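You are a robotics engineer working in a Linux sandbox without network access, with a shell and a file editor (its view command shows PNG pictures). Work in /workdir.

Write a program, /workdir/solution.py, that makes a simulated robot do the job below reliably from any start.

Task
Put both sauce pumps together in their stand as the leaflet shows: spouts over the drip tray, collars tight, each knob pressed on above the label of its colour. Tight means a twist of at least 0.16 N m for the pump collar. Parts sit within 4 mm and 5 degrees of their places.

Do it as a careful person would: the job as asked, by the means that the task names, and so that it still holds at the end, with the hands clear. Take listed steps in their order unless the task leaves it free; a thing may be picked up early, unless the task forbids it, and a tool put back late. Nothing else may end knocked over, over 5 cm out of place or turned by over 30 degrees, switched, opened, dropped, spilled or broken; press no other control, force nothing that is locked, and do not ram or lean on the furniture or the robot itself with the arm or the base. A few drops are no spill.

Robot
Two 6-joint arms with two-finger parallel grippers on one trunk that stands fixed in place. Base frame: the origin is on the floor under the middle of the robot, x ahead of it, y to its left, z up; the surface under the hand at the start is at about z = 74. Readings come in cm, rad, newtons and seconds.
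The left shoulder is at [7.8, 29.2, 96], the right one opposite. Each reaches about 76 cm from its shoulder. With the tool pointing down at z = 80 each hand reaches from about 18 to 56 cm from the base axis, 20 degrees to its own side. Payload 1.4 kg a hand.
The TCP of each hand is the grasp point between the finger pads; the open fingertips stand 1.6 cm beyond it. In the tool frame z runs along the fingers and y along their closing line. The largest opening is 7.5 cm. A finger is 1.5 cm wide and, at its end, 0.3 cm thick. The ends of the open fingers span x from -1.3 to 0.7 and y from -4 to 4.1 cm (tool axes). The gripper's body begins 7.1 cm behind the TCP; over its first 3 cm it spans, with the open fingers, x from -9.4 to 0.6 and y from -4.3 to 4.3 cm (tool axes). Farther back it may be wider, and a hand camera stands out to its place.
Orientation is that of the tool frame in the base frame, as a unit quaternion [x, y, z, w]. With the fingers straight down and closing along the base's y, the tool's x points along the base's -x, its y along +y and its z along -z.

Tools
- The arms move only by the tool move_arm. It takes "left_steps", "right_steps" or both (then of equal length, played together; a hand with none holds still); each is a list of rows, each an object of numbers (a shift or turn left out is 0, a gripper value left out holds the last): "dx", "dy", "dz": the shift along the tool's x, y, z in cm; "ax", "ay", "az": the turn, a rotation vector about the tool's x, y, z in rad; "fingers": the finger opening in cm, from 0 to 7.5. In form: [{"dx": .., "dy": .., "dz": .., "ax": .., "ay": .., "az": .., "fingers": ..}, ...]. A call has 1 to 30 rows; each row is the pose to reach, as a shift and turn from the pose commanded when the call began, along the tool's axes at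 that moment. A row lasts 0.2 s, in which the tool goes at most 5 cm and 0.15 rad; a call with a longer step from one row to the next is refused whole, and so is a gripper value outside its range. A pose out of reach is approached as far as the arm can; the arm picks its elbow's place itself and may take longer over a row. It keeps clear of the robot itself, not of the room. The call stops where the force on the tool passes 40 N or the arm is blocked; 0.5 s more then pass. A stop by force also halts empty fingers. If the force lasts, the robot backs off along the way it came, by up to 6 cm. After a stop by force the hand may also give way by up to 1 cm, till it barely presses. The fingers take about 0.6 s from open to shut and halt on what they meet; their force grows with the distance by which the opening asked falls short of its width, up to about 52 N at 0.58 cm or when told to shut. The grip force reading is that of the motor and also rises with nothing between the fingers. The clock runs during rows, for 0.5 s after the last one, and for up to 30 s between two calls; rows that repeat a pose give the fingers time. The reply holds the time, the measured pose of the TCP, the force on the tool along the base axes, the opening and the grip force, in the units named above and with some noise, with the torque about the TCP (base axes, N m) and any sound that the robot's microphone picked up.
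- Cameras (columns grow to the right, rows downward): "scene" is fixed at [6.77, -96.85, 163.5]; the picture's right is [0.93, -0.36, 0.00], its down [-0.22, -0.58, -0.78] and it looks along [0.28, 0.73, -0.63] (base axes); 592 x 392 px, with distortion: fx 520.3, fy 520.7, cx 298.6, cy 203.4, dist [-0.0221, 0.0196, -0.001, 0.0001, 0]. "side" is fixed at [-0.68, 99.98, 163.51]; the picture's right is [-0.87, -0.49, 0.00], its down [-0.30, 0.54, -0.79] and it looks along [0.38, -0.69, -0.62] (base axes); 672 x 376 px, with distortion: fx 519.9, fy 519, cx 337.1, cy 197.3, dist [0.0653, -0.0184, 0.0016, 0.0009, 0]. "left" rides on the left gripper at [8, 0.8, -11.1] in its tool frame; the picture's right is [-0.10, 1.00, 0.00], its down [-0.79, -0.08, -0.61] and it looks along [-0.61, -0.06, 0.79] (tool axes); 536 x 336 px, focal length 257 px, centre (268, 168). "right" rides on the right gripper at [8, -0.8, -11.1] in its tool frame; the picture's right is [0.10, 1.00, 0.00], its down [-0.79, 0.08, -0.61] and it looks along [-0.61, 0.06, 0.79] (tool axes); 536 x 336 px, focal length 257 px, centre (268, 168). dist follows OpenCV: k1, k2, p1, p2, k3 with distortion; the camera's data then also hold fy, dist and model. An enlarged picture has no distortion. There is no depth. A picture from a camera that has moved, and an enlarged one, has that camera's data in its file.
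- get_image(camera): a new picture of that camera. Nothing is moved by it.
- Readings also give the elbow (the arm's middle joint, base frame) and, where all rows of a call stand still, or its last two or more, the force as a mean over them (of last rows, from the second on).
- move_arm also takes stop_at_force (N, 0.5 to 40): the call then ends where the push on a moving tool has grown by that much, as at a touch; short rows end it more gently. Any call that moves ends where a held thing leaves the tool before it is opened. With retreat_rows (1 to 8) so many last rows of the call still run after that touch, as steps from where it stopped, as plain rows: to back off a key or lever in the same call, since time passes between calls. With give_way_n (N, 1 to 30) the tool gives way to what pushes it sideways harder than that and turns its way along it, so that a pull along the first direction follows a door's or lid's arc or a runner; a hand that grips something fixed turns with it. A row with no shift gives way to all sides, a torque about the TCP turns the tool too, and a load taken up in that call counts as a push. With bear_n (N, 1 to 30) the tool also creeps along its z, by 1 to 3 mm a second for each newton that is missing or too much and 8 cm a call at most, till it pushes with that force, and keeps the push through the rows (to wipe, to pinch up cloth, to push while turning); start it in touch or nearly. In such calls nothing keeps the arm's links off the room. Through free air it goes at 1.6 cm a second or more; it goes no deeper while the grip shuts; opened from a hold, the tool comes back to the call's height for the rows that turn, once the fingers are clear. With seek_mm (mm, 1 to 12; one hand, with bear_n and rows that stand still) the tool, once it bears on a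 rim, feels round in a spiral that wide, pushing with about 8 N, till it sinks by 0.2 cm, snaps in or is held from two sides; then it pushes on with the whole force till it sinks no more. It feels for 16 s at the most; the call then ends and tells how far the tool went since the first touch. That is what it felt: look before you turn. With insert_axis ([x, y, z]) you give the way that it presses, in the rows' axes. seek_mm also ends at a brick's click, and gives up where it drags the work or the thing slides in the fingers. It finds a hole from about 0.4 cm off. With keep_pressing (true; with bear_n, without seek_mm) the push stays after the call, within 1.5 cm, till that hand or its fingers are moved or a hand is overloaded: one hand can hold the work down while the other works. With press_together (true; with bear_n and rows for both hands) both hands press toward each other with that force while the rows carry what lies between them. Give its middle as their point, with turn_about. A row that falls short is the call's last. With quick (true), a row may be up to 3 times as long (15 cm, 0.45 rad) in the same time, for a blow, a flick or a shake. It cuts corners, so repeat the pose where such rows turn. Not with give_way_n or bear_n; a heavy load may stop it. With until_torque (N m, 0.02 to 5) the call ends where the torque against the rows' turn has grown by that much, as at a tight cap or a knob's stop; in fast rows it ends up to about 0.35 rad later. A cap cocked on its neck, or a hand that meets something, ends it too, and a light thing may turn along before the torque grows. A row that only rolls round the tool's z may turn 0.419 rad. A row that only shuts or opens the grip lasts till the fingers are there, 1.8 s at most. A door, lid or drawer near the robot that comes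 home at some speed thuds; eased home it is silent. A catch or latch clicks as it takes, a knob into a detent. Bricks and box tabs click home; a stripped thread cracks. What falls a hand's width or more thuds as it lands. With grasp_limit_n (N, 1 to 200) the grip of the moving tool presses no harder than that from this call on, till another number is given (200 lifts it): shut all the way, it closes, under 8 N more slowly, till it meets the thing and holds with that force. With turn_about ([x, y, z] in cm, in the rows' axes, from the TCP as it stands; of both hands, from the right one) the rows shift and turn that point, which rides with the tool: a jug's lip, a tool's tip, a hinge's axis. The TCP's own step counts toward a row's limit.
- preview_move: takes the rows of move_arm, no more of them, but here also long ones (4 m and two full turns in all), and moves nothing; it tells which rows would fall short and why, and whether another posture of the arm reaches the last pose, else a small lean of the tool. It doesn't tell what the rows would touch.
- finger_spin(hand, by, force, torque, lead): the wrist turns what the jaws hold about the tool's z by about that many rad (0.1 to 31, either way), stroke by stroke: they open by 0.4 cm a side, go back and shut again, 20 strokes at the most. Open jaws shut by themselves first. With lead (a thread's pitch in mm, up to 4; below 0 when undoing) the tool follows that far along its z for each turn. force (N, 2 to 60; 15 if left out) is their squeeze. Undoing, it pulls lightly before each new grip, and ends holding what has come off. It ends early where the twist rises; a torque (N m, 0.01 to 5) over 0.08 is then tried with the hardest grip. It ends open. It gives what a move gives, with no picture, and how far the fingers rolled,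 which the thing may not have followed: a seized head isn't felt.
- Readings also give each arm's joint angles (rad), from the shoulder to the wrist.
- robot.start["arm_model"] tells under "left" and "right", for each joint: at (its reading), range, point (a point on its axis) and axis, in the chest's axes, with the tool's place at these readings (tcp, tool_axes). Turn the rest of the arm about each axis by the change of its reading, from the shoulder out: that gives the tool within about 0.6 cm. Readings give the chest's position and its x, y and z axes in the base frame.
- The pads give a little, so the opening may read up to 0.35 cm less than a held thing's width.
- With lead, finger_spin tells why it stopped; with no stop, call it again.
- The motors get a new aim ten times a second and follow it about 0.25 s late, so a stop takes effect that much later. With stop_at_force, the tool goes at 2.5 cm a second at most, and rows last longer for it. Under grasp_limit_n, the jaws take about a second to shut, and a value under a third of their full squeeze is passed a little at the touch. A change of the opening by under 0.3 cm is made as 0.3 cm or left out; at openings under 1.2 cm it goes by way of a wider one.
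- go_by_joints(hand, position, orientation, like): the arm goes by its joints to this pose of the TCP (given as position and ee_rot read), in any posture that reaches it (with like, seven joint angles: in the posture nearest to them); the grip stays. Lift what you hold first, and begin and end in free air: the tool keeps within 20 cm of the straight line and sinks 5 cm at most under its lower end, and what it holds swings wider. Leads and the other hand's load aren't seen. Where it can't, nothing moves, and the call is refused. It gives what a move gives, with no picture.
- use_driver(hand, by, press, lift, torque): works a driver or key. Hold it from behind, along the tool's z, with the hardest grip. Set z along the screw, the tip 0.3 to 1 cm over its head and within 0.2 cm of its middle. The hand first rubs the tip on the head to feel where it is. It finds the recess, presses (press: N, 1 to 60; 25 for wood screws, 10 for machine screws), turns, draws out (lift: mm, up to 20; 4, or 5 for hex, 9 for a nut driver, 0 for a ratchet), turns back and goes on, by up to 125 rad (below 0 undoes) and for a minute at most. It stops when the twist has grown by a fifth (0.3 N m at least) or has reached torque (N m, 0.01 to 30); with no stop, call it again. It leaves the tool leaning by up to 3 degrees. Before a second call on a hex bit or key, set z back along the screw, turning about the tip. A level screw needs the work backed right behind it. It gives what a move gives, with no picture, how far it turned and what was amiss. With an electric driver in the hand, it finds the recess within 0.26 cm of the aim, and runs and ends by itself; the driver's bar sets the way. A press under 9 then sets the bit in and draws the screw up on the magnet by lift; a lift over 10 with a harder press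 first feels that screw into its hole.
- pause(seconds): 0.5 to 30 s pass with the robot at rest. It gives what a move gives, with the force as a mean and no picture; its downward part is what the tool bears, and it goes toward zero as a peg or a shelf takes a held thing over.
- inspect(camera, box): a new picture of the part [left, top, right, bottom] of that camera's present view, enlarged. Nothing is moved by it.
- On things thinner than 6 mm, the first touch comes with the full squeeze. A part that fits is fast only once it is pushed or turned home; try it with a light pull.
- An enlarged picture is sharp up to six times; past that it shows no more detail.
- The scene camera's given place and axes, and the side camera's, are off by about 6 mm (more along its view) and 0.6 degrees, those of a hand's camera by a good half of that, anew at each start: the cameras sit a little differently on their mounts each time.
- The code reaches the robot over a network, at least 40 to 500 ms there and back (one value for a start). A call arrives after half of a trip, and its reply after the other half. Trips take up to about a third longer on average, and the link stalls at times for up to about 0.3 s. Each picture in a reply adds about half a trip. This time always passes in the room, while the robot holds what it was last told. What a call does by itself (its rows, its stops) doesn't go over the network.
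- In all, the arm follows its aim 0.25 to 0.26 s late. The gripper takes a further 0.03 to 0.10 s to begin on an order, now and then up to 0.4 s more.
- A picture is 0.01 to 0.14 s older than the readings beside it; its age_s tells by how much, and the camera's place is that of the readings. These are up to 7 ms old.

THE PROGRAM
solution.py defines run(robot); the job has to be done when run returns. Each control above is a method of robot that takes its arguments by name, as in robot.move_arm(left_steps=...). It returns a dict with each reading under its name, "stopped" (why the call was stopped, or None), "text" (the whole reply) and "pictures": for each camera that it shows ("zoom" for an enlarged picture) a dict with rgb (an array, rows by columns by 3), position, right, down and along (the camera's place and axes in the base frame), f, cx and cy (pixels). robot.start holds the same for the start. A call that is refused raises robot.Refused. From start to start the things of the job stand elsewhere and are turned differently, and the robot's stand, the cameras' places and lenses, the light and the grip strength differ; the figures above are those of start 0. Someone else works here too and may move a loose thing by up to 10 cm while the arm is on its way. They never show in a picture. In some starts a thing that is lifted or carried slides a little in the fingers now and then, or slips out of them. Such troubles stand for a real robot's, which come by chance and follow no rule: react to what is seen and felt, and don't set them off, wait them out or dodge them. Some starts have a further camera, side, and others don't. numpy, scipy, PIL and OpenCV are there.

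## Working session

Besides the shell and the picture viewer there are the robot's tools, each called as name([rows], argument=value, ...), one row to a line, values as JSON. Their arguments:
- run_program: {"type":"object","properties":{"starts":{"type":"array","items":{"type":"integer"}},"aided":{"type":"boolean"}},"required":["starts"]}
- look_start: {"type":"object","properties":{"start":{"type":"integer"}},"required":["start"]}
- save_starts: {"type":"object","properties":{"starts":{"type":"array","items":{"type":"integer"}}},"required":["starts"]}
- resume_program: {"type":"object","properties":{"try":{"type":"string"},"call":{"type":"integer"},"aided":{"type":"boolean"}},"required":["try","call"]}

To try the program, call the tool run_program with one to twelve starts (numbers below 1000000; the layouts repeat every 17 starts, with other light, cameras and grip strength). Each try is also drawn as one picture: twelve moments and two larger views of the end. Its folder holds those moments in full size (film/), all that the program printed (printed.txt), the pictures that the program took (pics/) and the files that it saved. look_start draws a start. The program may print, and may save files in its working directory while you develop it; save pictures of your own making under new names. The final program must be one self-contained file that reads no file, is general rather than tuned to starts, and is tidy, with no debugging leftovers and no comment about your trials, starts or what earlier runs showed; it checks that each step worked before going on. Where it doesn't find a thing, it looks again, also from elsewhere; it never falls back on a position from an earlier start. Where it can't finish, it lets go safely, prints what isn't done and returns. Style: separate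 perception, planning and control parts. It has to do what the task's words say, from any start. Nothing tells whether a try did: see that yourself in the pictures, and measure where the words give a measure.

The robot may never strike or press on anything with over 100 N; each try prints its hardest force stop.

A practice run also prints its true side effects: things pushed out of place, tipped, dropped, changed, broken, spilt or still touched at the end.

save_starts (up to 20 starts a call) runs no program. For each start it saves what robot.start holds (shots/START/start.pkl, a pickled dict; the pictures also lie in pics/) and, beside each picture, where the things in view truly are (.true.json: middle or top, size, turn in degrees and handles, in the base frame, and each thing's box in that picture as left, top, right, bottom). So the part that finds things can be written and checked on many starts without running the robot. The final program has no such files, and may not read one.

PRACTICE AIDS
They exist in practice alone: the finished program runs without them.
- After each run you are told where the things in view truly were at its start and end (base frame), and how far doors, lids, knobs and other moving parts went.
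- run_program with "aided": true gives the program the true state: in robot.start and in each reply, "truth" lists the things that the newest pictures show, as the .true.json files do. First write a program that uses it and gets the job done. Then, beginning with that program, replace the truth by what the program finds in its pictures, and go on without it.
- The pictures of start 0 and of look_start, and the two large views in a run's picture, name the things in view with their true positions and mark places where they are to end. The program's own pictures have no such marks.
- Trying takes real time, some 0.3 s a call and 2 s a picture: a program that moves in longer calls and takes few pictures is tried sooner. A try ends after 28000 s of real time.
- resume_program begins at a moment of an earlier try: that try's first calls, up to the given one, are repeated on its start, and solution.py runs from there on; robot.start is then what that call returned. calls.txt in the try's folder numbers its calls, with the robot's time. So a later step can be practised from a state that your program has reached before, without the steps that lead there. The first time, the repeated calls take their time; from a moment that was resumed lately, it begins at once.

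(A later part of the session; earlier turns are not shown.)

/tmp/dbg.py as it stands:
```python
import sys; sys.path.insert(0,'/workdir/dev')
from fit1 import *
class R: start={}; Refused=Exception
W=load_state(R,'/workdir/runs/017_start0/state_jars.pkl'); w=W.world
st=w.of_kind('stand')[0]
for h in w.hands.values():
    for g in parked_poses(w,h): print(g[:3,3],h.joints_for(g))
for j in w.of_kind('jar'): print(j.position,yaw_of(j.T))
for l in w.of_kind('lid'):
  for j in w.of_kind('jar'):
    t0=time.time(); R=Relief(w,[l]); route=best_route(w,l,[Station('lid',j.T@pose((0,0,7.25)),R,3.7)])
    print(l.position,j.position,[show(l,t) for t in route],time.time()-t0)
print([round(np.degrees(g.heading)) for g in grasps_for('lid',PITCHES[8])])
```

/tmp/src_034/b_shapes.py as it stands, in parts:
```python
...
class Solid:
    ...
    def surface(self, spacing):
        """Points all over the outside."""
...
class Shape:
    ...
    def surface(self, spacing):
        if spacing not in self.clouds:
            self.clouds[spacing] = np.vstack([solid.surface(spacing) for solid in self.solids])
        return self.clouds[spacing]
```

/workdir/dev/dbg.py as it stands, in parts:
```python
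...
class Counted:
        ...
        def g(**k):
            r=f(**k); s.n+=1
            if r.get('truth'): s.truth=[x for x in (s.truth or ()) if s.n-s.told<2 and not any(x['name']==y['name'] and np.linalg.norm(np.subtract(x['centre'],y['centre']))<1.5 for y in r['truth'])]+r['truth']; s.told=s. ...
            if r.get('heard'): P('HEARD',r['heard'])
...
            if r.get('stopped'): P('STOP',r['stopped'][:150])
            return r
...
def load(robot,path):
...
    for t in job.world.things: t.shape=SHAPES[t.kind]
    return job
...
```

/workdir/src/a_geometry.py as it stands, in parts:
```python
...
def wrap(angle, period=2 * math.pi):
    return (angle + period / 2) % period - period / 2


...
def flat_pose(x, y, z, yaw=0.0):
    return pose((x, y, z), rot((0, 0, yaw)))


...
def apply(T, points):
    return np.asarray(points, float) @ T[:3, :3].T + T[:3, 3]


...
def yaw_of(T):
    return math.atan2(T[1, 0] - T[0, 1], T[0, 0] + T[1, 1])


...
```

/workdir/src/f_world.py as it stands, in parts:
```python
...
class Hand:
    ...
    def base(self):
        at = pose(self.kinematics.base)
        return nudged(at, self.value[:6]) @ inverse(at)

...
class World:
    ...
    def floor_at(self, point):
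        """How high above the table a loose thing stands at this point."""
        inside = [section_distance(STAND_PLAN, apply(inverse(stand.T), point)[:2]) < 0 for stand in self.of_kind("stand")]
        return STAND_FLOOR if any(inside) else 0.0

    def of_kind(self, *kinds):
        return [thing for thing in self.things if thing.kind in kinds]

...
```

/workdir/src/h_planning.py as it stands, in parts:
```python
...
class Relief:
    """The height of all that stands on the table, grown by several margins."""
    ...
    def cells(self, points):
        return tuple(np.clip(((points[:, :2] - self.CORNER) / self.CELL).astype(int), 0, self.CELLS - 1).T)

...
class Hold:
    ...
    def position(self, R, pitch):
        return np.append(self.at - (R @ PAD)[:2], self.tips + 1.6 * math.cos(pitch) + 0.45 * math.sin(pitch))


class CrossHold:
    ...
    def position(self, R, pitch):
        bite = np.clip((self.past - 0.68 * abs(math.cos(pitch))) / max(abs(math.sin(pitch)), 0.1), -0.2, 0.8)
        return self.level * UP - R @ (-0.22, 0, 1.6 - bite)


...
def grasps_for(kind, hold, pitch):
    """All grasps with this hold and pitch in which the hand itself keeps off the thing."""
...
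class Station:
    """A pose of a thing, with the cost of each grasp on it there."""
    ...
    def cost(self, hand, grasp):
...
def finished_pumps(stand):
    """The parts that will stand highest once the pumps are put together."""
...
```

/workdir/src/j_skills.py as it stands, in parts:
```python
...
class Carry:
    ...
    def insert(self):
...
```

View /tmp/m.png

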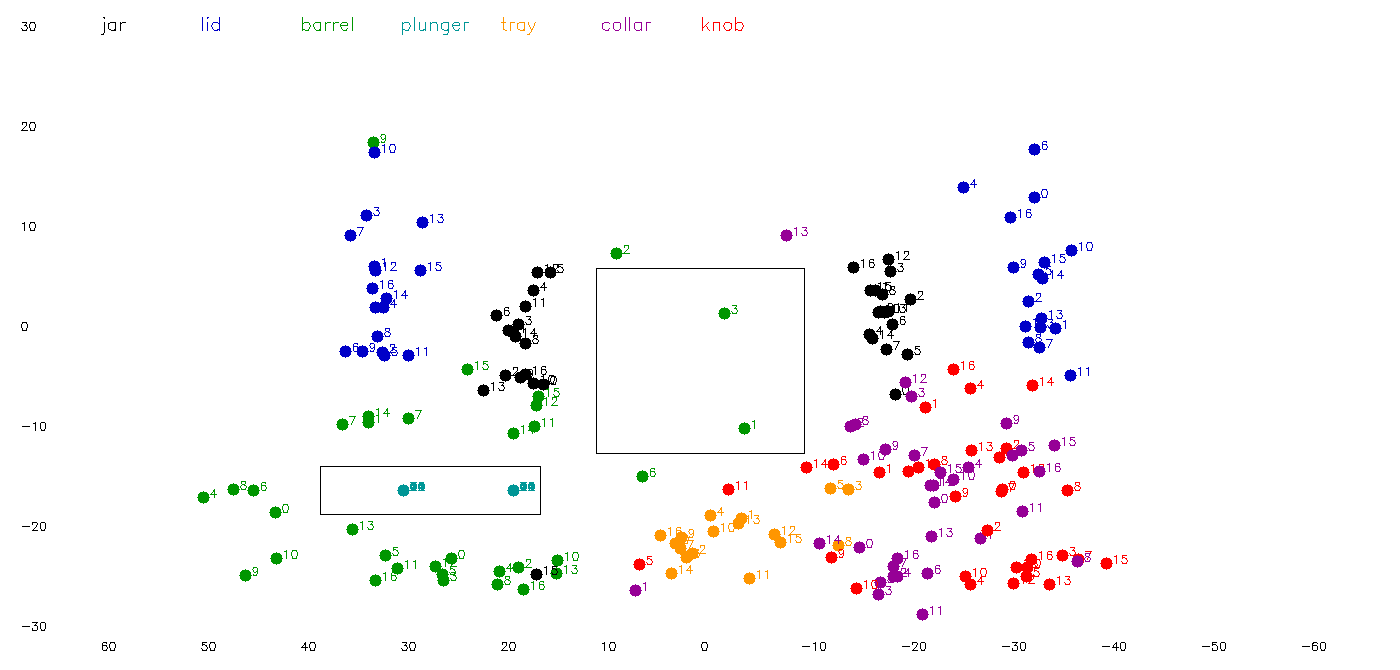

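```bash
cd /workdir; cat > dev/cover.py <<'E'
import sys,glob; sys.path.insert(0,'/workdir/dev')
from dbg import *
job=load(None,glob.glob(f'runs/{sys.argv[1]}/*explored.pkl')[0]); w=job.world; st=job.stand; hands=list(w.hands.values())
loose=w.of_kind(*SUPPORTS); bare=Relief(w,loose); built=Relief(w,loose,finished_pumps(st))
def ok(kind,T,rel):
    s=Station(kind,T,rel)
    return any(np.isfinite(s.cost(h,g)) for p in PITCHES[::-1][::2]+PITCHES[::-1][1::2] for hold in HOLDS[kind] for h in hands for g in grasps_for(kind,hold,p) if abs(wrap(yaw_of(T)+g.heading-math.atan2(*(T[:2,3]-h.kinematics.base[:2])[::-1])))<1.4)
out=[]
for kind in sys.argv[2].split(','):
    rows=[]
    for x in np.arange(22,-30,-2.):
        row=''
        for y in np.arange(50,-42,-2.):
            p=apply(st.T,(x,y,0)); T=flat_pose(p[0],p[1],TABLE+w.floor_at(p),0.7); pts=apply(T,SHAPES[kind].surface(1.0))
            low=pts[pts[:,2]<T[2,3]+3]
            if (bare.layers[0][bare.cells(low)]>T[2,3]+.3).any() or not bare.table[bare.cells(T[None,:3,3])][0]: row+=' '; continue
            row+='X' if not ok(kind,T,bare) else '.' if kind in('jar','tray') or w.floor_at(p) or abs(y)>24 or ok(kind,T,built) else 'o'
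        rows.append('%3d '%(x+st.position[0])+row)
    print(kind); print('\n'.join(rows))
E
(timeout 570 python3 dev/cover.py 036_start61 knob,jar > /tmp/c1.txt &  timeout 570 python3 dev/cover.py 036_start61 barrel,collar > /tmp/c2.txt; wait); paste <(awk '{printf "%-52s\n",$0}' /tmp/c1.txt) /tmp/c2.txt
```

```text
knob                                                	barrel
 83 XXXXXXXXXXXXX                       XXXXXXXXXX  	 83 XXXXXXXXXXXXX                       XXXXXXXXXX
 81 XXXXXXXXXXXXX                       XXXXXXXXXX  	 81 XXXXXXXXXXXXXX                      XXXXXXXXXX
 79 XXXXXXXXXXXXX                       XXXXXXXXXX  	 79 XXXXXXXXX....X                      XX........
 77 XXXXXXXXXXXXX                       XXXXXXXXXX  	 77 XXXX.........X                      X.........
 75 XXXXXXXXX....                       XX........  	 75 X.............                      ..........
 73 XXXXX.........                  XX............  	 73 ..............   X..XXXXXXXXXX................
 71   XX...............XXXXXXXXXXXXX..............  	 71 . ......................oooo..................
 69     X..............X           X..............  	 69    ....................ooooo..................
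 67     X..............             ..............  	 67     ................           ...............
 65     ...............             ..............  	 65     ................ ...   ... ...............
 63     ...............   ..   ..   ..............  	 63 .   ................ ...   ... ...............
 61 .. ................   ..   X.   ..............  	 61 .................... ...   ... ...............
 59    ................   .X   X.   ..............  	 59   .................. ...   ... ...............
 57     ...............             ..............  	 57     ................ ...   ... ...............
 55     ...............             ..............  	 55     ................           ...............
 53     ...............             ..............  	 53     ................ ......... ...............
 51 .   ...............             ..............  	 51 .. ................. ......... ...............
 49 ......            .             ..............  	 49 ....................           ...............
 47 .....             ..           ...............  	 47 ......            ............................
 45 .....             ............................  	 45 ......            ............................
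 43 .....             ............................  	 43 ......            ............................
 41 ......            ............................  	 41 ..............................................
 39 ..............................................  	 39 ..............................................
 37 ..............................................  	 37 ..............................................
 35 ..............................................  	 35 ..............................................
 33 ..............................................  	 33 ..............................................
jar                                                 	collar
 83 XXXXXXXXXXX                            XXXXXXX  	 83 XXXXXXXXXXXXX                        XXXXXXXXX
 81 XXXXXXXXXXX                            XXXXXXX  	 81 XXXXXXXXXXXXX                        XXXXXXXXX
 79 XXXXXXXXXXX                            ....XXX  	 79 XXXXXXXXXXXXX                        XXXXXXXXX
 77 XXX........                            .......  	 77 XXXXXXXXXXXXX                        XXXXXXXXX
 75    ........                            .......  	 75 XXXXXXXXX...X                        X........
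 73     ........                          ........  	 73 XXXXX........                   XX............
 71     .........                       ..........  	 71    X...............XXXXXXXXXXXXX..............
 69      .........                     ...........  	 69     X..............X           X..............
 67       ...........                 ............  	 67     X..............             ..............
 65        ..........                 ............  	 65      ..............             ..............
 63        ..........                 ............  	 63      ..............   X.   XX   ..............
 61       ...........                 ............  	 61 .  ................   XX   XX   ..............
 59      ............                 ............  	 59    ................   XX   XX   ..............
 57       ...........                 ............  	 57     ...............             ..............
 55       ...........                 ............  	 55     ...............             ..............
 53                                   ............  	 53     ...............             ..............
 51                                   ............  	 51 .   ...............             ..............
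 49                                   ............  	 49 ......            .             ..............
 47                                   ............  	 47 .....              .            ..............
 45  ..                             ..............  	 45 .....              ...........................
 43  ..                            ...............  	 43 .....              ...........................
 41 ....                 .........................  	 41 ......            ............................
 39 .....              ...........................  	 39 ..............................................
 37 ......            ............................  	 37 ..............................................
 35 ..............................................  	 35 ..............................................
 33 ..............................................  	 33 ..............................................
```

```bash
cd /workdir && cat solution.py && wc -l src/*.py
```

```text
import sys; sys.path.insert(0,'/workdir/dev')
from dbg import *
def run(robot):
    main(robot,no_side=int(os.getcwd().split('start')[-1])%2==1)
   170 src/a_geometry.py
   202 src/b_shapes.py
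   131 src/c_parts.py
   145 src/d_vision.py
   241 src/e_belief.py
   253 src/f_world.py
   329 src/g_search.py
   472 src/h_planning.py
   176 src/i_control.py
   496 src/j_skills.py
   188 src/k_job.py
  2803 total
```

```bash
cd /workdir && cat src/k_job.py
```

```text
from j_skills import *  # build:drop

# ---------------------------------------------------------------- the job


class Stuck(Trouble):
    """Another try would not help."""


class Job:
    """The leaflet's steps, each tried until it is seen to have worked."""

    KINDS = ("jar", "lid", "barrel", "plunger", "collar", "knob")
    TRIES = 10

    def __init__(self, robot):
        self.world = World(robot)
        self.worker = Worker(self.world)
        self.finder = self.worker.finder
        self.fitted, self.carry, self.failed = {}, None, []
        self.open_steps = ["the drip tray"] + [f"the {kind}s" for kind in self.KINDS]

    @property
    def stand(self):
        return self.world.of_kind("stand")[0]

    def loose(self, *kinds):
        return [thing for thing in self.world.of_kind(*kinds or SUPPORTS) if thing not in self.fitted.values()]

    def do(self):
        self.worker.explore()
        if "stand" in self.finder.missing() or not self.finder.labels_read():
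            raise Trouble("the stand and its labels were not found")
        self.checkpoint("explored")  # build:drop
        self.steps()

    def checkpoint(self, name):  # build:drop
        pass  # build:drop

    def steps(self):
        for kind in ("tray",) + self.KINDS:
            near = 1 if sum(thing.position[1] - self.stand.position[1] for thing in self.loose(kind)) > 0 else -1
            for side in (0,) if kind == "tray" else (-near, near):
                if (kind, side) not in self.fitted:
                    self.persist(self.fit, kind, side)
                    if kind == "collar":
                        self.checkpoint(f"placed{side}")  # build:drop
                        self.persist(self.tighten, side)
                    self.checkpoint(f"{kind}{side}")  # build:drop
            self.open_steps = [step for step in self.open_steps if kind not in step]
        for side in HANDS.values():
            self.persist(self.check, side)
        self.worker.park_all()

    def persist(self, step, *arguments):
        """Repeat a step until it reports success, putting things right in between."""
        reason, self.failed = "a step did not work", []
        for _ in range(self.TRIES):
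            try:
                if step(*arguments):
                    return
            except Stuck:
                raise
            except Trouble as trouble:
                reason = str(trouble)
                self.worker.log("TROUBLE", reason)  # build:drop
                self.recover(trouble)
        raise Trouble(reason)

    def recover(self, trouble):
        """Get the hands empty and clear, and note what has to be found again."""
        carry, self.carry = self.carry, None
        lost = trouble.thing if isinstance(trouble, Lost) else None
        if carry is not None and in_hand(carry.thing):
            lost = carry.thing
            if carry.holds():
                with contextlib.suppress(Trouble):
                    carry.put_aside()
        if lost is not None:
            self.finder.lose(lost, *[carry.socket.seat()] if carry is not None and lost is carry.thing else [])
        for arm in self.worker.arms.values():
            arm.withdraw()

    def choose(self, kind, side, seat):
        """The loose thing for this side: a knob by its colour, else one that is there already, or lies that way."""
        for _ in range(2):
            self.worker.search(lambda: not self.finder.strays and kind not in self.finder.missing())
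        for stray in self.finder.strays:
            raise Stuck(f"a {stray.kind} has got lost")
        things = self.loose(kind)
        if kind == "knob":
            match = lambda thing, side: thing.colour @ unit(self.finder.labels[side])
            things = [thing for thing in things if match(thing, side) > match(thing, -side)]
        if not things:
            raise Stuck(f"a {kind} was not found")
        return max(things, key=lambda thing: side * thing.position[1] + 200 * (gap(thing.T, seat)[0] < 3))

    def move(self, thing, transfer):
        self.worker.log("MOVE", thing, transfer)  # build:drop
        self.carry = Carry(self.worker, thing, transfer)
        try:
            self.carry.run()
        except Trouble as trouble:
            self.failed += [] if isinstance(trouble, (Lost, Moved)) else [transfer]
            raise

    def set_aside(self, thing):
        transfer = way_aside(self.world, thing, self.failed)
        if transfer is None:
            raise Trouble(f"the {thing.kind} is in the way and can't be moved")
        self.move(thing, transfer)

    def is_home(self, thing, socket):
        if thing.kind == "knob":
            return socket.support in self.worker.snapped and gap(thing.T, socket.seat())[0] < 1
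        return socket.holds(thing)

    def fit(self, kind, side):
        """Bring a thing of this kind a step nearer to its place; returns whether it is there."""
        support = self.fitted.get((SUPPORTS[kind], side), self.stand)
        sockets = sockets_for(kind, side, support)
        thing = self.choose(kind, side, sockets[0].seat())
        is_home = lambda: thing in self.world.things and any(self.is_home(thing, socket) for socket in sockets)
        if not is_home():
            self.advance(thing, sockets)
        if is_home():
            thing.hand_to(support, np.zeros(6))
            self.fitted[kind, side] = thing
        return (kind, side) in self.fitted

    def advance(self, thing, sockets):
        others = [other for other in self.loose() if other is not thing]
        for other in others:
            if stands_under(other, sockets[0]):
                return self.set_aside(other)
        route = best_route(self.world, thing, sockets, failed=self.failed)
        if not route:
            return self.make_way(thing, sockets, others)
        self.move(thing, route[0])

    def make_way(self, thing, sockets, others):
        """No hand can do it as things stand: draw the thing nearer, or move a neighbour that hinders."""
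        pull = best_pull(self.world, thing)
        if pull is not None:
            return self.worker.draw_nearer(thing, pull)
        nearness = lambda other: min(gap(other.T, T)[0] for T in (thing.T, sockets[0].seat()))
        for other in sorted(others, key=nearness)[:4]:
            if nearness(other) < 25 and (best_route(self.world, thing, sockets, [other]) or best_pull(self.world, thing, [other])):
                return self.set_aside(other)
        raise Trouble(f"the {thing.kind} can't be reached")

    def screwing(self, side):
        axis = lambda: apply(self.stand.T, (NECK_X, side * BAY_Y, 0))
        return Screwing(self.worker, self.fitted["collar", side], self.fitted["lid", side], axis)

    def tighten(self, side):
        self.screwing(side).tighten()
        return True

    def check(self, side):
        """Look at a finished pump, and straighten it if the last push has shifted it."""
        self.worker.park_all()
        parts = [self.fitted[kind, side] for kind in self.KINDS]
        self.worker.review(self.world.views(around(self.stand.T, 9, 3, 17)), parts + [self.stand])
        screwing = self.screwing(side)
        self.worker.log("CHECK", side, np.array(screwing.astray()), [(inverse(self.stand.T) @ p.T)[:3, 3] for p in parts])  # build:drop
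        if not screwing.is_straight():
            screwing.approach()
            screwing.straighten()
        return True

    def give_up(self, trouble):
        try:
            self.recover(trouble)
            self.worker.park_all()
        except Trouble as further:
            print(f"The hands could not be drawn back: {further}.")
        print(f"Stopped: {trouble}. Not done: {', '.join(self.open_steps) or 'the last check'}.")


def run(robot):
    job = Job(robot)
    try:
        job.do()
    except Trouble as trouble:
        job.give_up(trouble)
    else:
        print("Both pumps are put together.")
```

```bash
cd /workdir && cat dev/build.py && python3 dev/build.py && wc -l solution.py && python3 -c "import solution" && cat dev/sum.sh && cat dev/dbg.py
```

```text
import glob,re,sys
parts=[]
for p in sorted(glob.glob('/workdir/src/?_*.py')):
    lines=[l for l in open(p).read().split('\n') if not l.endswith('# build:drop')]
    parts.append('\n'.join(lines).strip('\n'))
s='\n\n\n'.join(parts)+'\n'
s=re.sub(r'\n{4,}','\n\n\n',s); s=re.sub(r'\n\n\n(?= )','\n\n',s)
open(sys.argv[1] if len(sys.argv)>1 else '/workdir/solution.py','w').write(s)
compile(s,'solution','exec'); print(s.count('\n'),'lines')
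2761 lines
2761 solution.py
#!/bin/bash
# usage: sum.sh RUN
for d in /workdir/runs/$1_start*; do echo "== $(basename $d) $(tail -1 $d/printed.txt | cut -c1-100)"; grep -hE "TROUBLE|SHORT|STOP|OFF TRUTH|HEARD (thud|crack)|twists|CHECK|pulled" $d/log.txt | cut -c1-${2:-110} | head -${3:-14}; done
"""dev hooks for the whole job"""
import os; os.environ.setdefault('OPENBLAS_NUM_THREADS','1')
import sys,time,pickle,signal,traceback; sys.path[:0]=['/workdir/src','/workdir/dev']
import j_skills,k_job
from k_job import *
from models import from_truth
from ex import watchdog
cv2.setNumThreads(1); np.set_printoptions(precision=2,suppress=True,linewidth=250)
N=[0]; R=[None]; T0=time.time(); TR=j_skills.TR
OUT=open('log.txt','a',buffering=1) if 'runs' in os.getcwd() else sys.stdout
def P(*a): print(f'[{R[0].n if R[0] else 0}]',*a,file=OUT)
def note(self,a,good):
    if not a.views or not a.things: return
    N[0]+=1; ims=[]
    for c,pic in a.views.items():
        im=pic.rgb[...,::-1].copy()
        for (cc,t),o in a.outlines.items():
            for p in o.pixels if cc is c else (): cv2.circle(im,tuple(np.rint(p*16).astype(int)),11,(0,255,0) if good else (0,0,255),-1,cv2.LINE_AA,4)
        ims.append(cv2.resize(im,(im.shape[1]*336//im.shape[0],336),interpolation=cv2.INTER_AREA))
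    cv2.imwrite(f'v{R[0].n:04d}_{N[0]:04d}.jpg',np.hstack(ims),[1,80])
    name=lambda t:getattr(t,'kind','fing')[:4]
    P(f'     v{N[0]} {"".join(c.name[:2] for c in a.views)} s{a.score:.2f} u{a.surprise:.1f}','' if good else 'REJ',' '.join(name(t)+'/'.join('%.0f'%(100*m) for (c,tt),m in a.met.items() if tt is t) for t in list(a.support)[:5]))
def audit(world):
    """compare the belief with the truth, where there is one"""
    out=[]
    for t in world.things:
        c=[x for x in R[0].truth or () if x['name'].endswith(t.kind) and any(k in x['name'] for k in('pump','sauce','drip')) and t.kind in CENTRE]
        if c and R[0].n-R[0].told<6:
            p=apply(t.T,CENTRE[t.kind]); x=min(c,key=lambda x:np.linalg.norm(p-x['centre'])); d=x['centre']-p
            if np.linalg.norm(d)<12: out.append((t,d,x))
    return out
CENTRE=dict(jar=(0,0,4),lid=(-1.85,0,2.8),barrel=(0,0,5.05),plunger=(0,0,6.7),tray=(0,0,.9),collar=(0,0,1.4),knob=(0,0,1.5))
_locate=Worker.locate
def locate(s,views,thing,*a):
    try: _locate(s,views,thing,*a)
    finally:
        A=audit(s.world); off=np.median([d for _,d,_ in A],0) if len(A)>2 else 0
        for t,d,x in A:
            if t is thing: P('     truth' if np.linalg.norm(d-off)<.35 else 'OFF TRUTH',t.kind,(d-off),'tilt',x.get('tilt'),round(np.degrees(tilt_of(t.T))))
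Worker.locate=locate
World.note=note
_refit=World.refit; DUMPS=[0]
def refit(s,views,things,loosen,*a):
    before=s.belief.save(); sup=_refit(s,views,things,loosen,*a)
    if min(sup.values(),default=1)<.6 and DUMPS[0]<6 and R[0] and not a:
        DUMPS[0]+=1; after=s.belief.save(); s.belief.restore(before); r=s.robot; s.robot=None; g=s.ground; s.ground=None
        for t in s.things: t.shape=None
        raw={c:(cv2.imencode('.png',p.rgb)[1],p.f,p.centre,p.stated) for c,p in views.items()}
        pickle.dump((s,raw,things,R[0].truth),open(f'poor_{R[0].n:04d}_{DUMPS[0]}.pkl','wb')); s.robot=r; s.ground=g
        for t in s.things: t.shape=SHAPES[t.kind]
        s.belief.restore(after)
    return sup
World.refit=refit
def load_poor(path):
    w,raw,things,truth=pickle.load(open(path,'rb'))
    for t in w.things: t.shape=SHAPES[t.kind]
    views={c:Picture(dict(rgb=cv2.imdecode(b,1),f=f,cx=ce[0]+.5,cy=ce[1]+.5,position=S[:3,3],right=S[:3,0],down=S[:3,1],along=S[:3,2])) for c,(b,f,ce,S) in raw.items()}
    return w,views,things,truth
def _log(s,*a):
    if a[0]=='MOVE':
        _,t,tr=a; S=tr.socket.seat()
        a=('MOVE',t.kind,t.position.round(),round(np.degrees(yaw_of(t.T))),'tilt',round(np.degrees(tilt_of(t.T))),'cost %.1f'%tr.cost,tr.hand.name,'p',round(np.degrees(tr.pick.pitch)),'h',round(np.degrees(wrap(yaw_of(t.T)+tr.pick.heading))),round(np.degrees(wrap(yaw_of(S)+tr.place.heading))),'to',S[:3,3].round(),round(np.degrees(yaw_of(S))),'t%.0f'%(time.time()-T0))
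    P(*a) if str(a[0]).isupper() else P('  ',*a)
    if a[0]=='TROUBLE': print(R[0].n,*a)
Worker.log=_log
def _trace(s,k,sh,tu,miss):
    if k==0: TR.clear()
    TR.append(round(10*float(miss),1))
Arm.trace=_trace
Finder.verdict=lambda s,kind,thing,score,rough,fine:P('   FOUND' if fine>.6 else '   no   ',kind,thing.position.round(1),'tilt %.0f %.2f %.2f %.2f'%(np.degrees(tilt_of(thing.T)),score,rough,fine))
class Counted:
    def __init__(s,robot,n=0): s._r=robot; s.n=n; s.start=robot.start; s.Refused=robot.Refused; s.truth=robot.start.get('truth'); s.told=n; R[0]=s
    def __getattr__(s,name):
        f=getattr(s._r,name)
        def g(**k):
            r=f(**k); s.n+=1
            if r.get('truth'): s.truth=[x for x in (s.truth or ()) if s.n-s.told<2 and not any(x['name']==y['name'] and np.linalg.norm(np.subtract(x['centre'],y['centre']))<1.5 for y in r['truth'])]+r['truth']; s.told=s.n
            if r.get('heard'): P('HEARD',r['heard'])
            if any('out of reach' in k for k in r): P('SHORT',[(k,r[k]) for k in r if 'out of reach' in k])
            if r.get('stopped'): P('STOP',r['stopped'][:150])
            return r
        return g
def draw_ground(w,name='ground.png'):
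    Rf=Relief(w); h=np.clip((Rf.layers[0]-74)*9,0,255).astype(np.uint8); im=cv2.applyColorMap(h,cv2.COLORMAP_JET); im[(h==0)&~Rf.table]=0
    cv2.imwrite(name,im[::-1,::-1])
def checkpoint(job,name):
    w=job.world; r=w.robot; w.robot=None; c=job.carry; job.carry=None
    if name=='explored': draw_ground(w)
    for a in job.worker.arms.values(): a.reply={k:v for k,v in a.reply.items() if k not in('pictures','truth')}
    for t in w.things: t.shape=None
    pickle.dump((job,r.n),open(f'state_{r.n:04d}_{name}.pkl','wb')); w.robot=r; job.carry=c
    for t in w.things: t.shape=SHAPES[t.kind]
    P('SAVED',name)
    if name in STOP: raise SystemExit
STOP=set()
Job.checkpoint=checkpoint
def load(robot,path):
    job,n=pickle.load(open(path,'rb')); job.failed=[]; job.finder.__dict__.setdefault('strays',{}); job.worker.__dict__.setdefault('snapped',set()); job.world.robot=Counted(robot,n) if robot else None
    for t in job.world.things: t.shape=SHAPES[t.kind]
    return job
def main(robot,state=None,limit=2400,no_side=False,then=None):
    watchdog(limit)
    if state: job=load(robot,state)
    else:
        if no_side: robot.start['pictures'].pop('side',None)
        job=Job(Counted(robot))
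    try:
        (then(job) if then else job.steps() if state else job.do()); print('DONE',R[0].n,round(time.time()-T0),round(time.process_time()))
    except Trouble as e:
        P(traceback.format_exc()); job.give_up(e)
    except SystemExit as e: print('EXIT',e,R[0].n)
```

run_program(starts=[68,75,77,79])

```text
start 68: the program ran to its end; ended at 1635 s after 878 calls; force stops 0; side effects: none; picture: runs/037_start68/film.png
truly, at the start (base frame, cm): sauce jar middle [51.1, 17.2, 78.0], turned -96.0 degrees; pump lid middle [58.8, 34.0, 76.8], turned -5.0 degrees; pump barrel middle [38.3, 44.0, 79.0], turned -165.0 degrees; pump plunger middle [40.5, 31.2, 81.1], turned -90.0 degrees; sauce jar middle [50.1, -18.0, 78.0], turned -85.0 degrees; pump lid middle [69.8, -31.9, 76.8], turned 120.0 degrees; pump barrel middle [33.7, 26.4, 79.0], turned -94.0 degrees; pump plunger middle [40.5, 20.2, 81.1], turned -90.0 degrees; drip tray middle [35.2, 4.0, 74.9], turned -96.0 degrees; pump collar middle [39.3, -21.9, 75.4], turned 99.0 degrees; red pump knob middle [40.6, -28.7, 75.5], turned -77.0 degrees; pump collar middle [34.8, -14.4, 75.4], turned 107.0 degrees; yellow pump knob middle [32.8, -31.2, 75.5], turned -146.0 degrees; herb dip pot middle [49.5, 47.5, 75.1], turned -80.0 degrees; pizza box lid flap middle [46.5, 58.9, 74.1], turned to 0.0 degrees (shut 90.0, open 0.0); pizza box right lid wing middle [35.9, 69.7, 74.1], turned to 0.0 degrees (shut 90.0, open 0.0)
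truly, at the end (base frame, cm): sauce jar middle [56.5, 6.8, 78.4], turned -92.0 degrees; pump lid middle [54.6, 6.9, 84.5], turned -90.0 degrees; pump barrel middle [57.7, 6.9, 80.6], turned 151.0 degrees; pump plunger middle [57.7, 6.9, 82.9], turned -108.0 degrees; sauce jar middle [56.5, -3.8, 78.4], turned -92.0 degrees; pump lid middle [54.6, -3.8, 84.5], turned -90.0 degrees; pump barrel middle [57.6, -3.8, 80.6], turned -164.0 degrees; pump plunger middle [57.6, -3.8, 82.9], turned -110.0 degrees; drip tray middle [47.6, 1.4, 75.3], turned -90.0 degrees; pump collar middle [57.6, -3.8, 84.8], turned 163.0 degrees; red pump knob middle [57.7, 6.9, 89.9], turned -16.0 degrees; pump collar middle [57.6, 6.9, 84.8], turned 147.0 degrees; yellow pump knob middle [57.6, -3.8, 89.9], turned -48.0 degrees; herb dip pot middle [49.5, 47.5, 75.1], turned -80.0 degrees; pizza box lid flap middle [46.5, 58.9, 74.1], turned to 0.0 degrees (shut 90.0, open 0.0); chilli dip pot middle [60.5, 47.5, 75.1], turned -105.0 degrees
truly, parts that move: pizza box lid flap turns from 90 (shut) to 0 (open) degrees: 0 at the start, 0 to 0 on the way, 0 at the end; pizza box right lid wing turns from 90 (shut) to 0 (open) degrees: 0 at the start, 0 to 0 on the way, 0 at the end
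Both pumps are put together.

start 75: the program ran to its end; ended at 1964 s after 1103 calls; force stops 0; side effects: none; picture: runs/037_start75/film.png
truly, at the start (base frame, cm): sauce jar middle [61.5, 20.7, 78.0], turned 69.0 degrees; pump lid middle [70.9, 36.5, 76.8], turned 87.0 degrees; pump barrel middle [52.1, 37.3, 79.0], turned -26.0 degrees; pump plunger middle [45.5, 31.2, 81.1], turned -90.0 degrees; sauce jar middle [59.6, -17.1, 78.0], turned 164.0 degrees; pump lid middle [59.8, -32.4, 76.8], turned -105.0 degrees; pump barrel middle [52.7, 30.7, 79.0], turned 172.0 degrees; pump plunger middle [45.5, 20.2, 81.1], turned -90.0 degrees; drip tray middle [39.7, 3.5, 74.9], turned -82.0 degrees; pump collar middle [49.0, -19.9, 75.4], turned -129.0 degrees; red pump knob middle [38.6, -36.3, 75.5], turned -161.0 degrees; pump collar middle [37.9, -17.8, 75.4], turned 7.0 degrees; yellow pump knob middle [45.4, -28.6, 75.5], turned -73.0 degrees; pizza box right lid wing middle [40.9, 69.7, 74.1], turned to 0.0 degrees (shut 90.0, open 0.0); herb dip pot middle [54.5, 47.5, 75.1], turned -80.0 degrees; pizza box lid flap middle [51.5, 58.9, 74.1], turned to 0.0 degrees (shut 90.0, open 0.0)
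truly, at the end (base frame, cm): sauce jar middle [61.4, 6.9, 78.4], turned 89.0 degrees; pump lid middle [59.5, 6.7, 84.5], turned -90.0 degrees; pump barrel middle [62.6, 6.7, 80.6], turned -27.0 degrees; pump plunger middle [62.5, 6.6, 82.9], turned -119.0 degrees; sauce jar middle [61.4, -3.6, 78.4], turned 90.0 degrees; pump lid middle [59.5, -3.7, 84.5], turned -90.0 degrees; pump barrel middle [62.6, -3.6, 80.6], turned -129.0 degrees; pump plunger middle [62.7, -3.7, 82.9], turned -108.0 degrees; drip tray middle [52.5, 1.6, 75.3], turned -90.0 degrees; pump collar middle [62.6, -3.7, 84.8], turned -119.0 degrees; red pump knob middle [62.5, 6.6, 89.9], turned -92.0 degrees; pump collar middle [62.5, 6.7, 84.8], turned 45.0 degrees; yellow pump knob middle [62.7, -3.7, 89.9], turned -54.0 degrees; herb dip pot middle [54.5, 47.5, 75.1], turned -80.0 degrees; pizza box lid flap middle [51.5, 58.9, 74.1], turned to 0.0 degrees (shut 90.0, open 0.0)
truly, parts that move: pizza box right lid wing turns from 90 (shut) to 0 (open) degrees: 0 at the start, 0 to 0 on the way, 0 at the end; pizza box lid flap turns from 90 (shut) to 0 (open) degrees: 0 at the start, 0 to 0 on the way, 0 at the end
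Both pumps are put together.

start 77: the program ran to its end; ended at 1723 s after 869 calls; force stops 0; side effects: none; picture: runs/037_start77/film.png
truly, at the start (base frame, cm): sauce jar middle [51.8, 19.5, 78.0], turned 86.0 degrees; pump lid middle [54.4, 35.3, 76.8], turned -72.0 degrees; pump barrel middle [32.0, 47.0, 79.0], turned 94.0 degrees; pump plunger middle [40.5, 31.2, 81.1], turned -90.0 degrees; sauce jar middle [58.4, -16.5, 78.0], turned -93.0 degrees; pump lid middle [62.8, -29.8, 76.8], turned -90.0 degrees; pump barrel middle [75.3, 34.2, 79.0], turned 15.0 degrees; pump plunger middle [40.5, 20.2, 81.1], turned -90.0 degrees; drip tray middle [35.8, 3.4, 74.9], turned 86.0 degrees; pump collar middle [44.6, -17.0, 75.4], turned 81.0 degrees; red pump knob middle [39.9, -24.0, 75.5], turned -111.0 degrees; pump collar middle [47.2, -29.1, 75.4], turned -55.0 degrees; yellow pump knob middle [33.8, -11.6, 75.5], turned 170.0 degrees; pizza box right lid wing middle [35.9, 69.7, 74.1], turned to 0.0 degrees (shut 90.0, open 0.0); pizza box lid flap middle [46.5, 58.9, 74.1], turned to 0.0 degrees (shut 90.0, open 0.0); herb dip pot middle [49.5, 47.5, 75.1], turned -80.0 degrees
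truly, at the end (base frame, cm): sauce jar middle [56.4, 6.8, 78.4], turned 88.0 degrees; pump lid middle [54.6, 6.7, 84.5], turned -90.0 degrees; pump barrel middle [57.6, 6.8, 80.6], turned 6.0 degrees; pump plunger middle [57.6, 6.9, 82.9], turned -110.0 degrees; sauce jar middle [56.4, -3.8, 78.4], turned -92.0 degrees; pump lid middle [54.5, -3.9, 84.5], turned -90.0 degrees; pump barrel middle [57.5, -3.8, 80.6], turned 5.0 degrees; pump plunger middle [57.6, -3.8, 82.9], turned -116.0 degrees; drip tray middle [47.5, 1.6, 75.3], turned 90.0 degrees; pump collar middle [57.6, 6.8, 84.8], turned 111.0 degrees; red pump knob middle [57.6, 6.9, 89.9], turned -122.0 degrees; pump collar middle [57.6, -3.9, 84.8], turned -14.0 degrees; yellow pump knob middle [57.6, -3.8, 89.9], turned 120.0 degrees; herb dip pot middle [49.5, 47.5, 75.1], turned -80.0 degrees; pizza box lid flap middle [46.5, 58.9, 74.1], turned to 0.0 degrees (shut 90.0, open 0.0); chilli dip pot middle [60.5, 47.5, 75.1], turned -105.0 degrees
truly, parts that move: pizza box right lid wing turns from 90 (shut) to 0 (open) degrees: 0 at the start, 0 to 0 on the way, 0 at the end; pizza box lid flap turns from 90 (shut) to 0 (open) degrees: 0 at the start, 0 to 0 on the way, 0 at the end
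Both pumps are put together.

start 79: the program ran to its end; ended at 1939 s after 1095 calls; force stops 0; side effects: none; picture: runs/037_start79/film.png
truly, at the start (base frame, cm): sauce jar middle [63.9, 9.0, 78.0], turned 80.0 degrees; pump lid middle [59.0, 20.7, 76.8], turned -90.0 degrees; pump barrel middle [51.9, 8.1, 79.0], turned -91.0 degrees; pump plunger middle [45.5, 21.2, 81.1], turned -90.0 degrees; sauce jar middle [63.4, -27.3, 78.0], turned 47.0 degrees; pump lid middle [57.0, -45.5, 76.8], turned 53.0 degrees; pump barrel middle [37.7, 21.8, 79.0], turned 63.0 degrees; pump plunger middle [45.5, 10.2, 81.1], turned -90.0 degrees; drip tray middle [36.7, -13.4, 74.9], turned 94.0 degrees; pump collar middle [33.1, -30.7, 75.4], turned 116.0 degrees; red pump knob middle [47.8, -30.3, 75.5], turned -119.0 degrees; pump collar middle [43.4, -40.7, 75.4], turned 128.0 degrees; yellow pump knob middle [45.6, -11.3, 75.5], turned 71.0 degrees; pizza box right lid wing middle [40.9, 59.7, 74.1], turned to 0.0 degrees (shut 90.0, open 0.0); pizza box lid flap middle [51.5, 48.9, 74.1], turned to 0.0 degrees (shut 90.0, open 0.0); pizza box right back ear middle [40.0, 71.6, 74.1], turned to 0.0 degrees (shut 90.0, open 0.0)
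truly, at the end (base frame, cm): sauce jar middle [61.5, -3.2, 78.4], turned 88.0 degrees; pump lid middle [59.5, -3.2, 84.5], turned -90.0 degrees; pump barrel middle [62.6, -13.8, 80.6], turned 56.0 degrees; pump plunger middle [62.7, -3.2, 82.9], turned -112.0 degrees; sauce jar middle [61.5, -13.8, 78.4], turned 88.0 degrees; pump lid middle [59.5, -13.8, 84.5], turned -90.0 degrees; pump barrel middle [62.6, -3.3, 80.6], turned 17.0 degrees; pump plunger middle [62.7, -13.8, 82.9], turned -120.0 degrees; drip tray middle [52.7, -8.5, 75.3], turned 90.0 degrees; pump collar middle [62.6, -3.2, 84.8], turned 89.0 degrees; red pump knob middle [62.7, -3.2, 89.9], turned -93.0 degrees; pump collar middle [62.6, -13.8, 84.8], turned 160.0 degrees; yellow pump knob middle [62.7, -13.8, 89.9], turned 63.0 degrees; herb dip pot middle [54.5, 37.5, 75.1], turned -80.0 degrees; pizza box lid flap middle [51.5, 48.9, 74.1], turned to 0.0 degrees (shut 90.0, open 0.0); pizza box right lid wing middle [40.9, 59.7, 74.1], turned to 0.0 degrees (shut 90.0, open 0.0)
truly, parts that move: pizza box right lid wing turns from 90 (shut) to 0 (open) degrees: 0 at the start, 0 to 0 on the way, 0 at the end; pizza box lid flap turns from 90 (shut) to 0 (open) degrees: 0 at the start, 0 to 0 on the way, 0 at the end; pizza box right back ear turns from 90 (shut) to 0 (open) degrees: 0 at the start, 0 to 0 on the way, 0 at the end
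Both pumps are put together.
```

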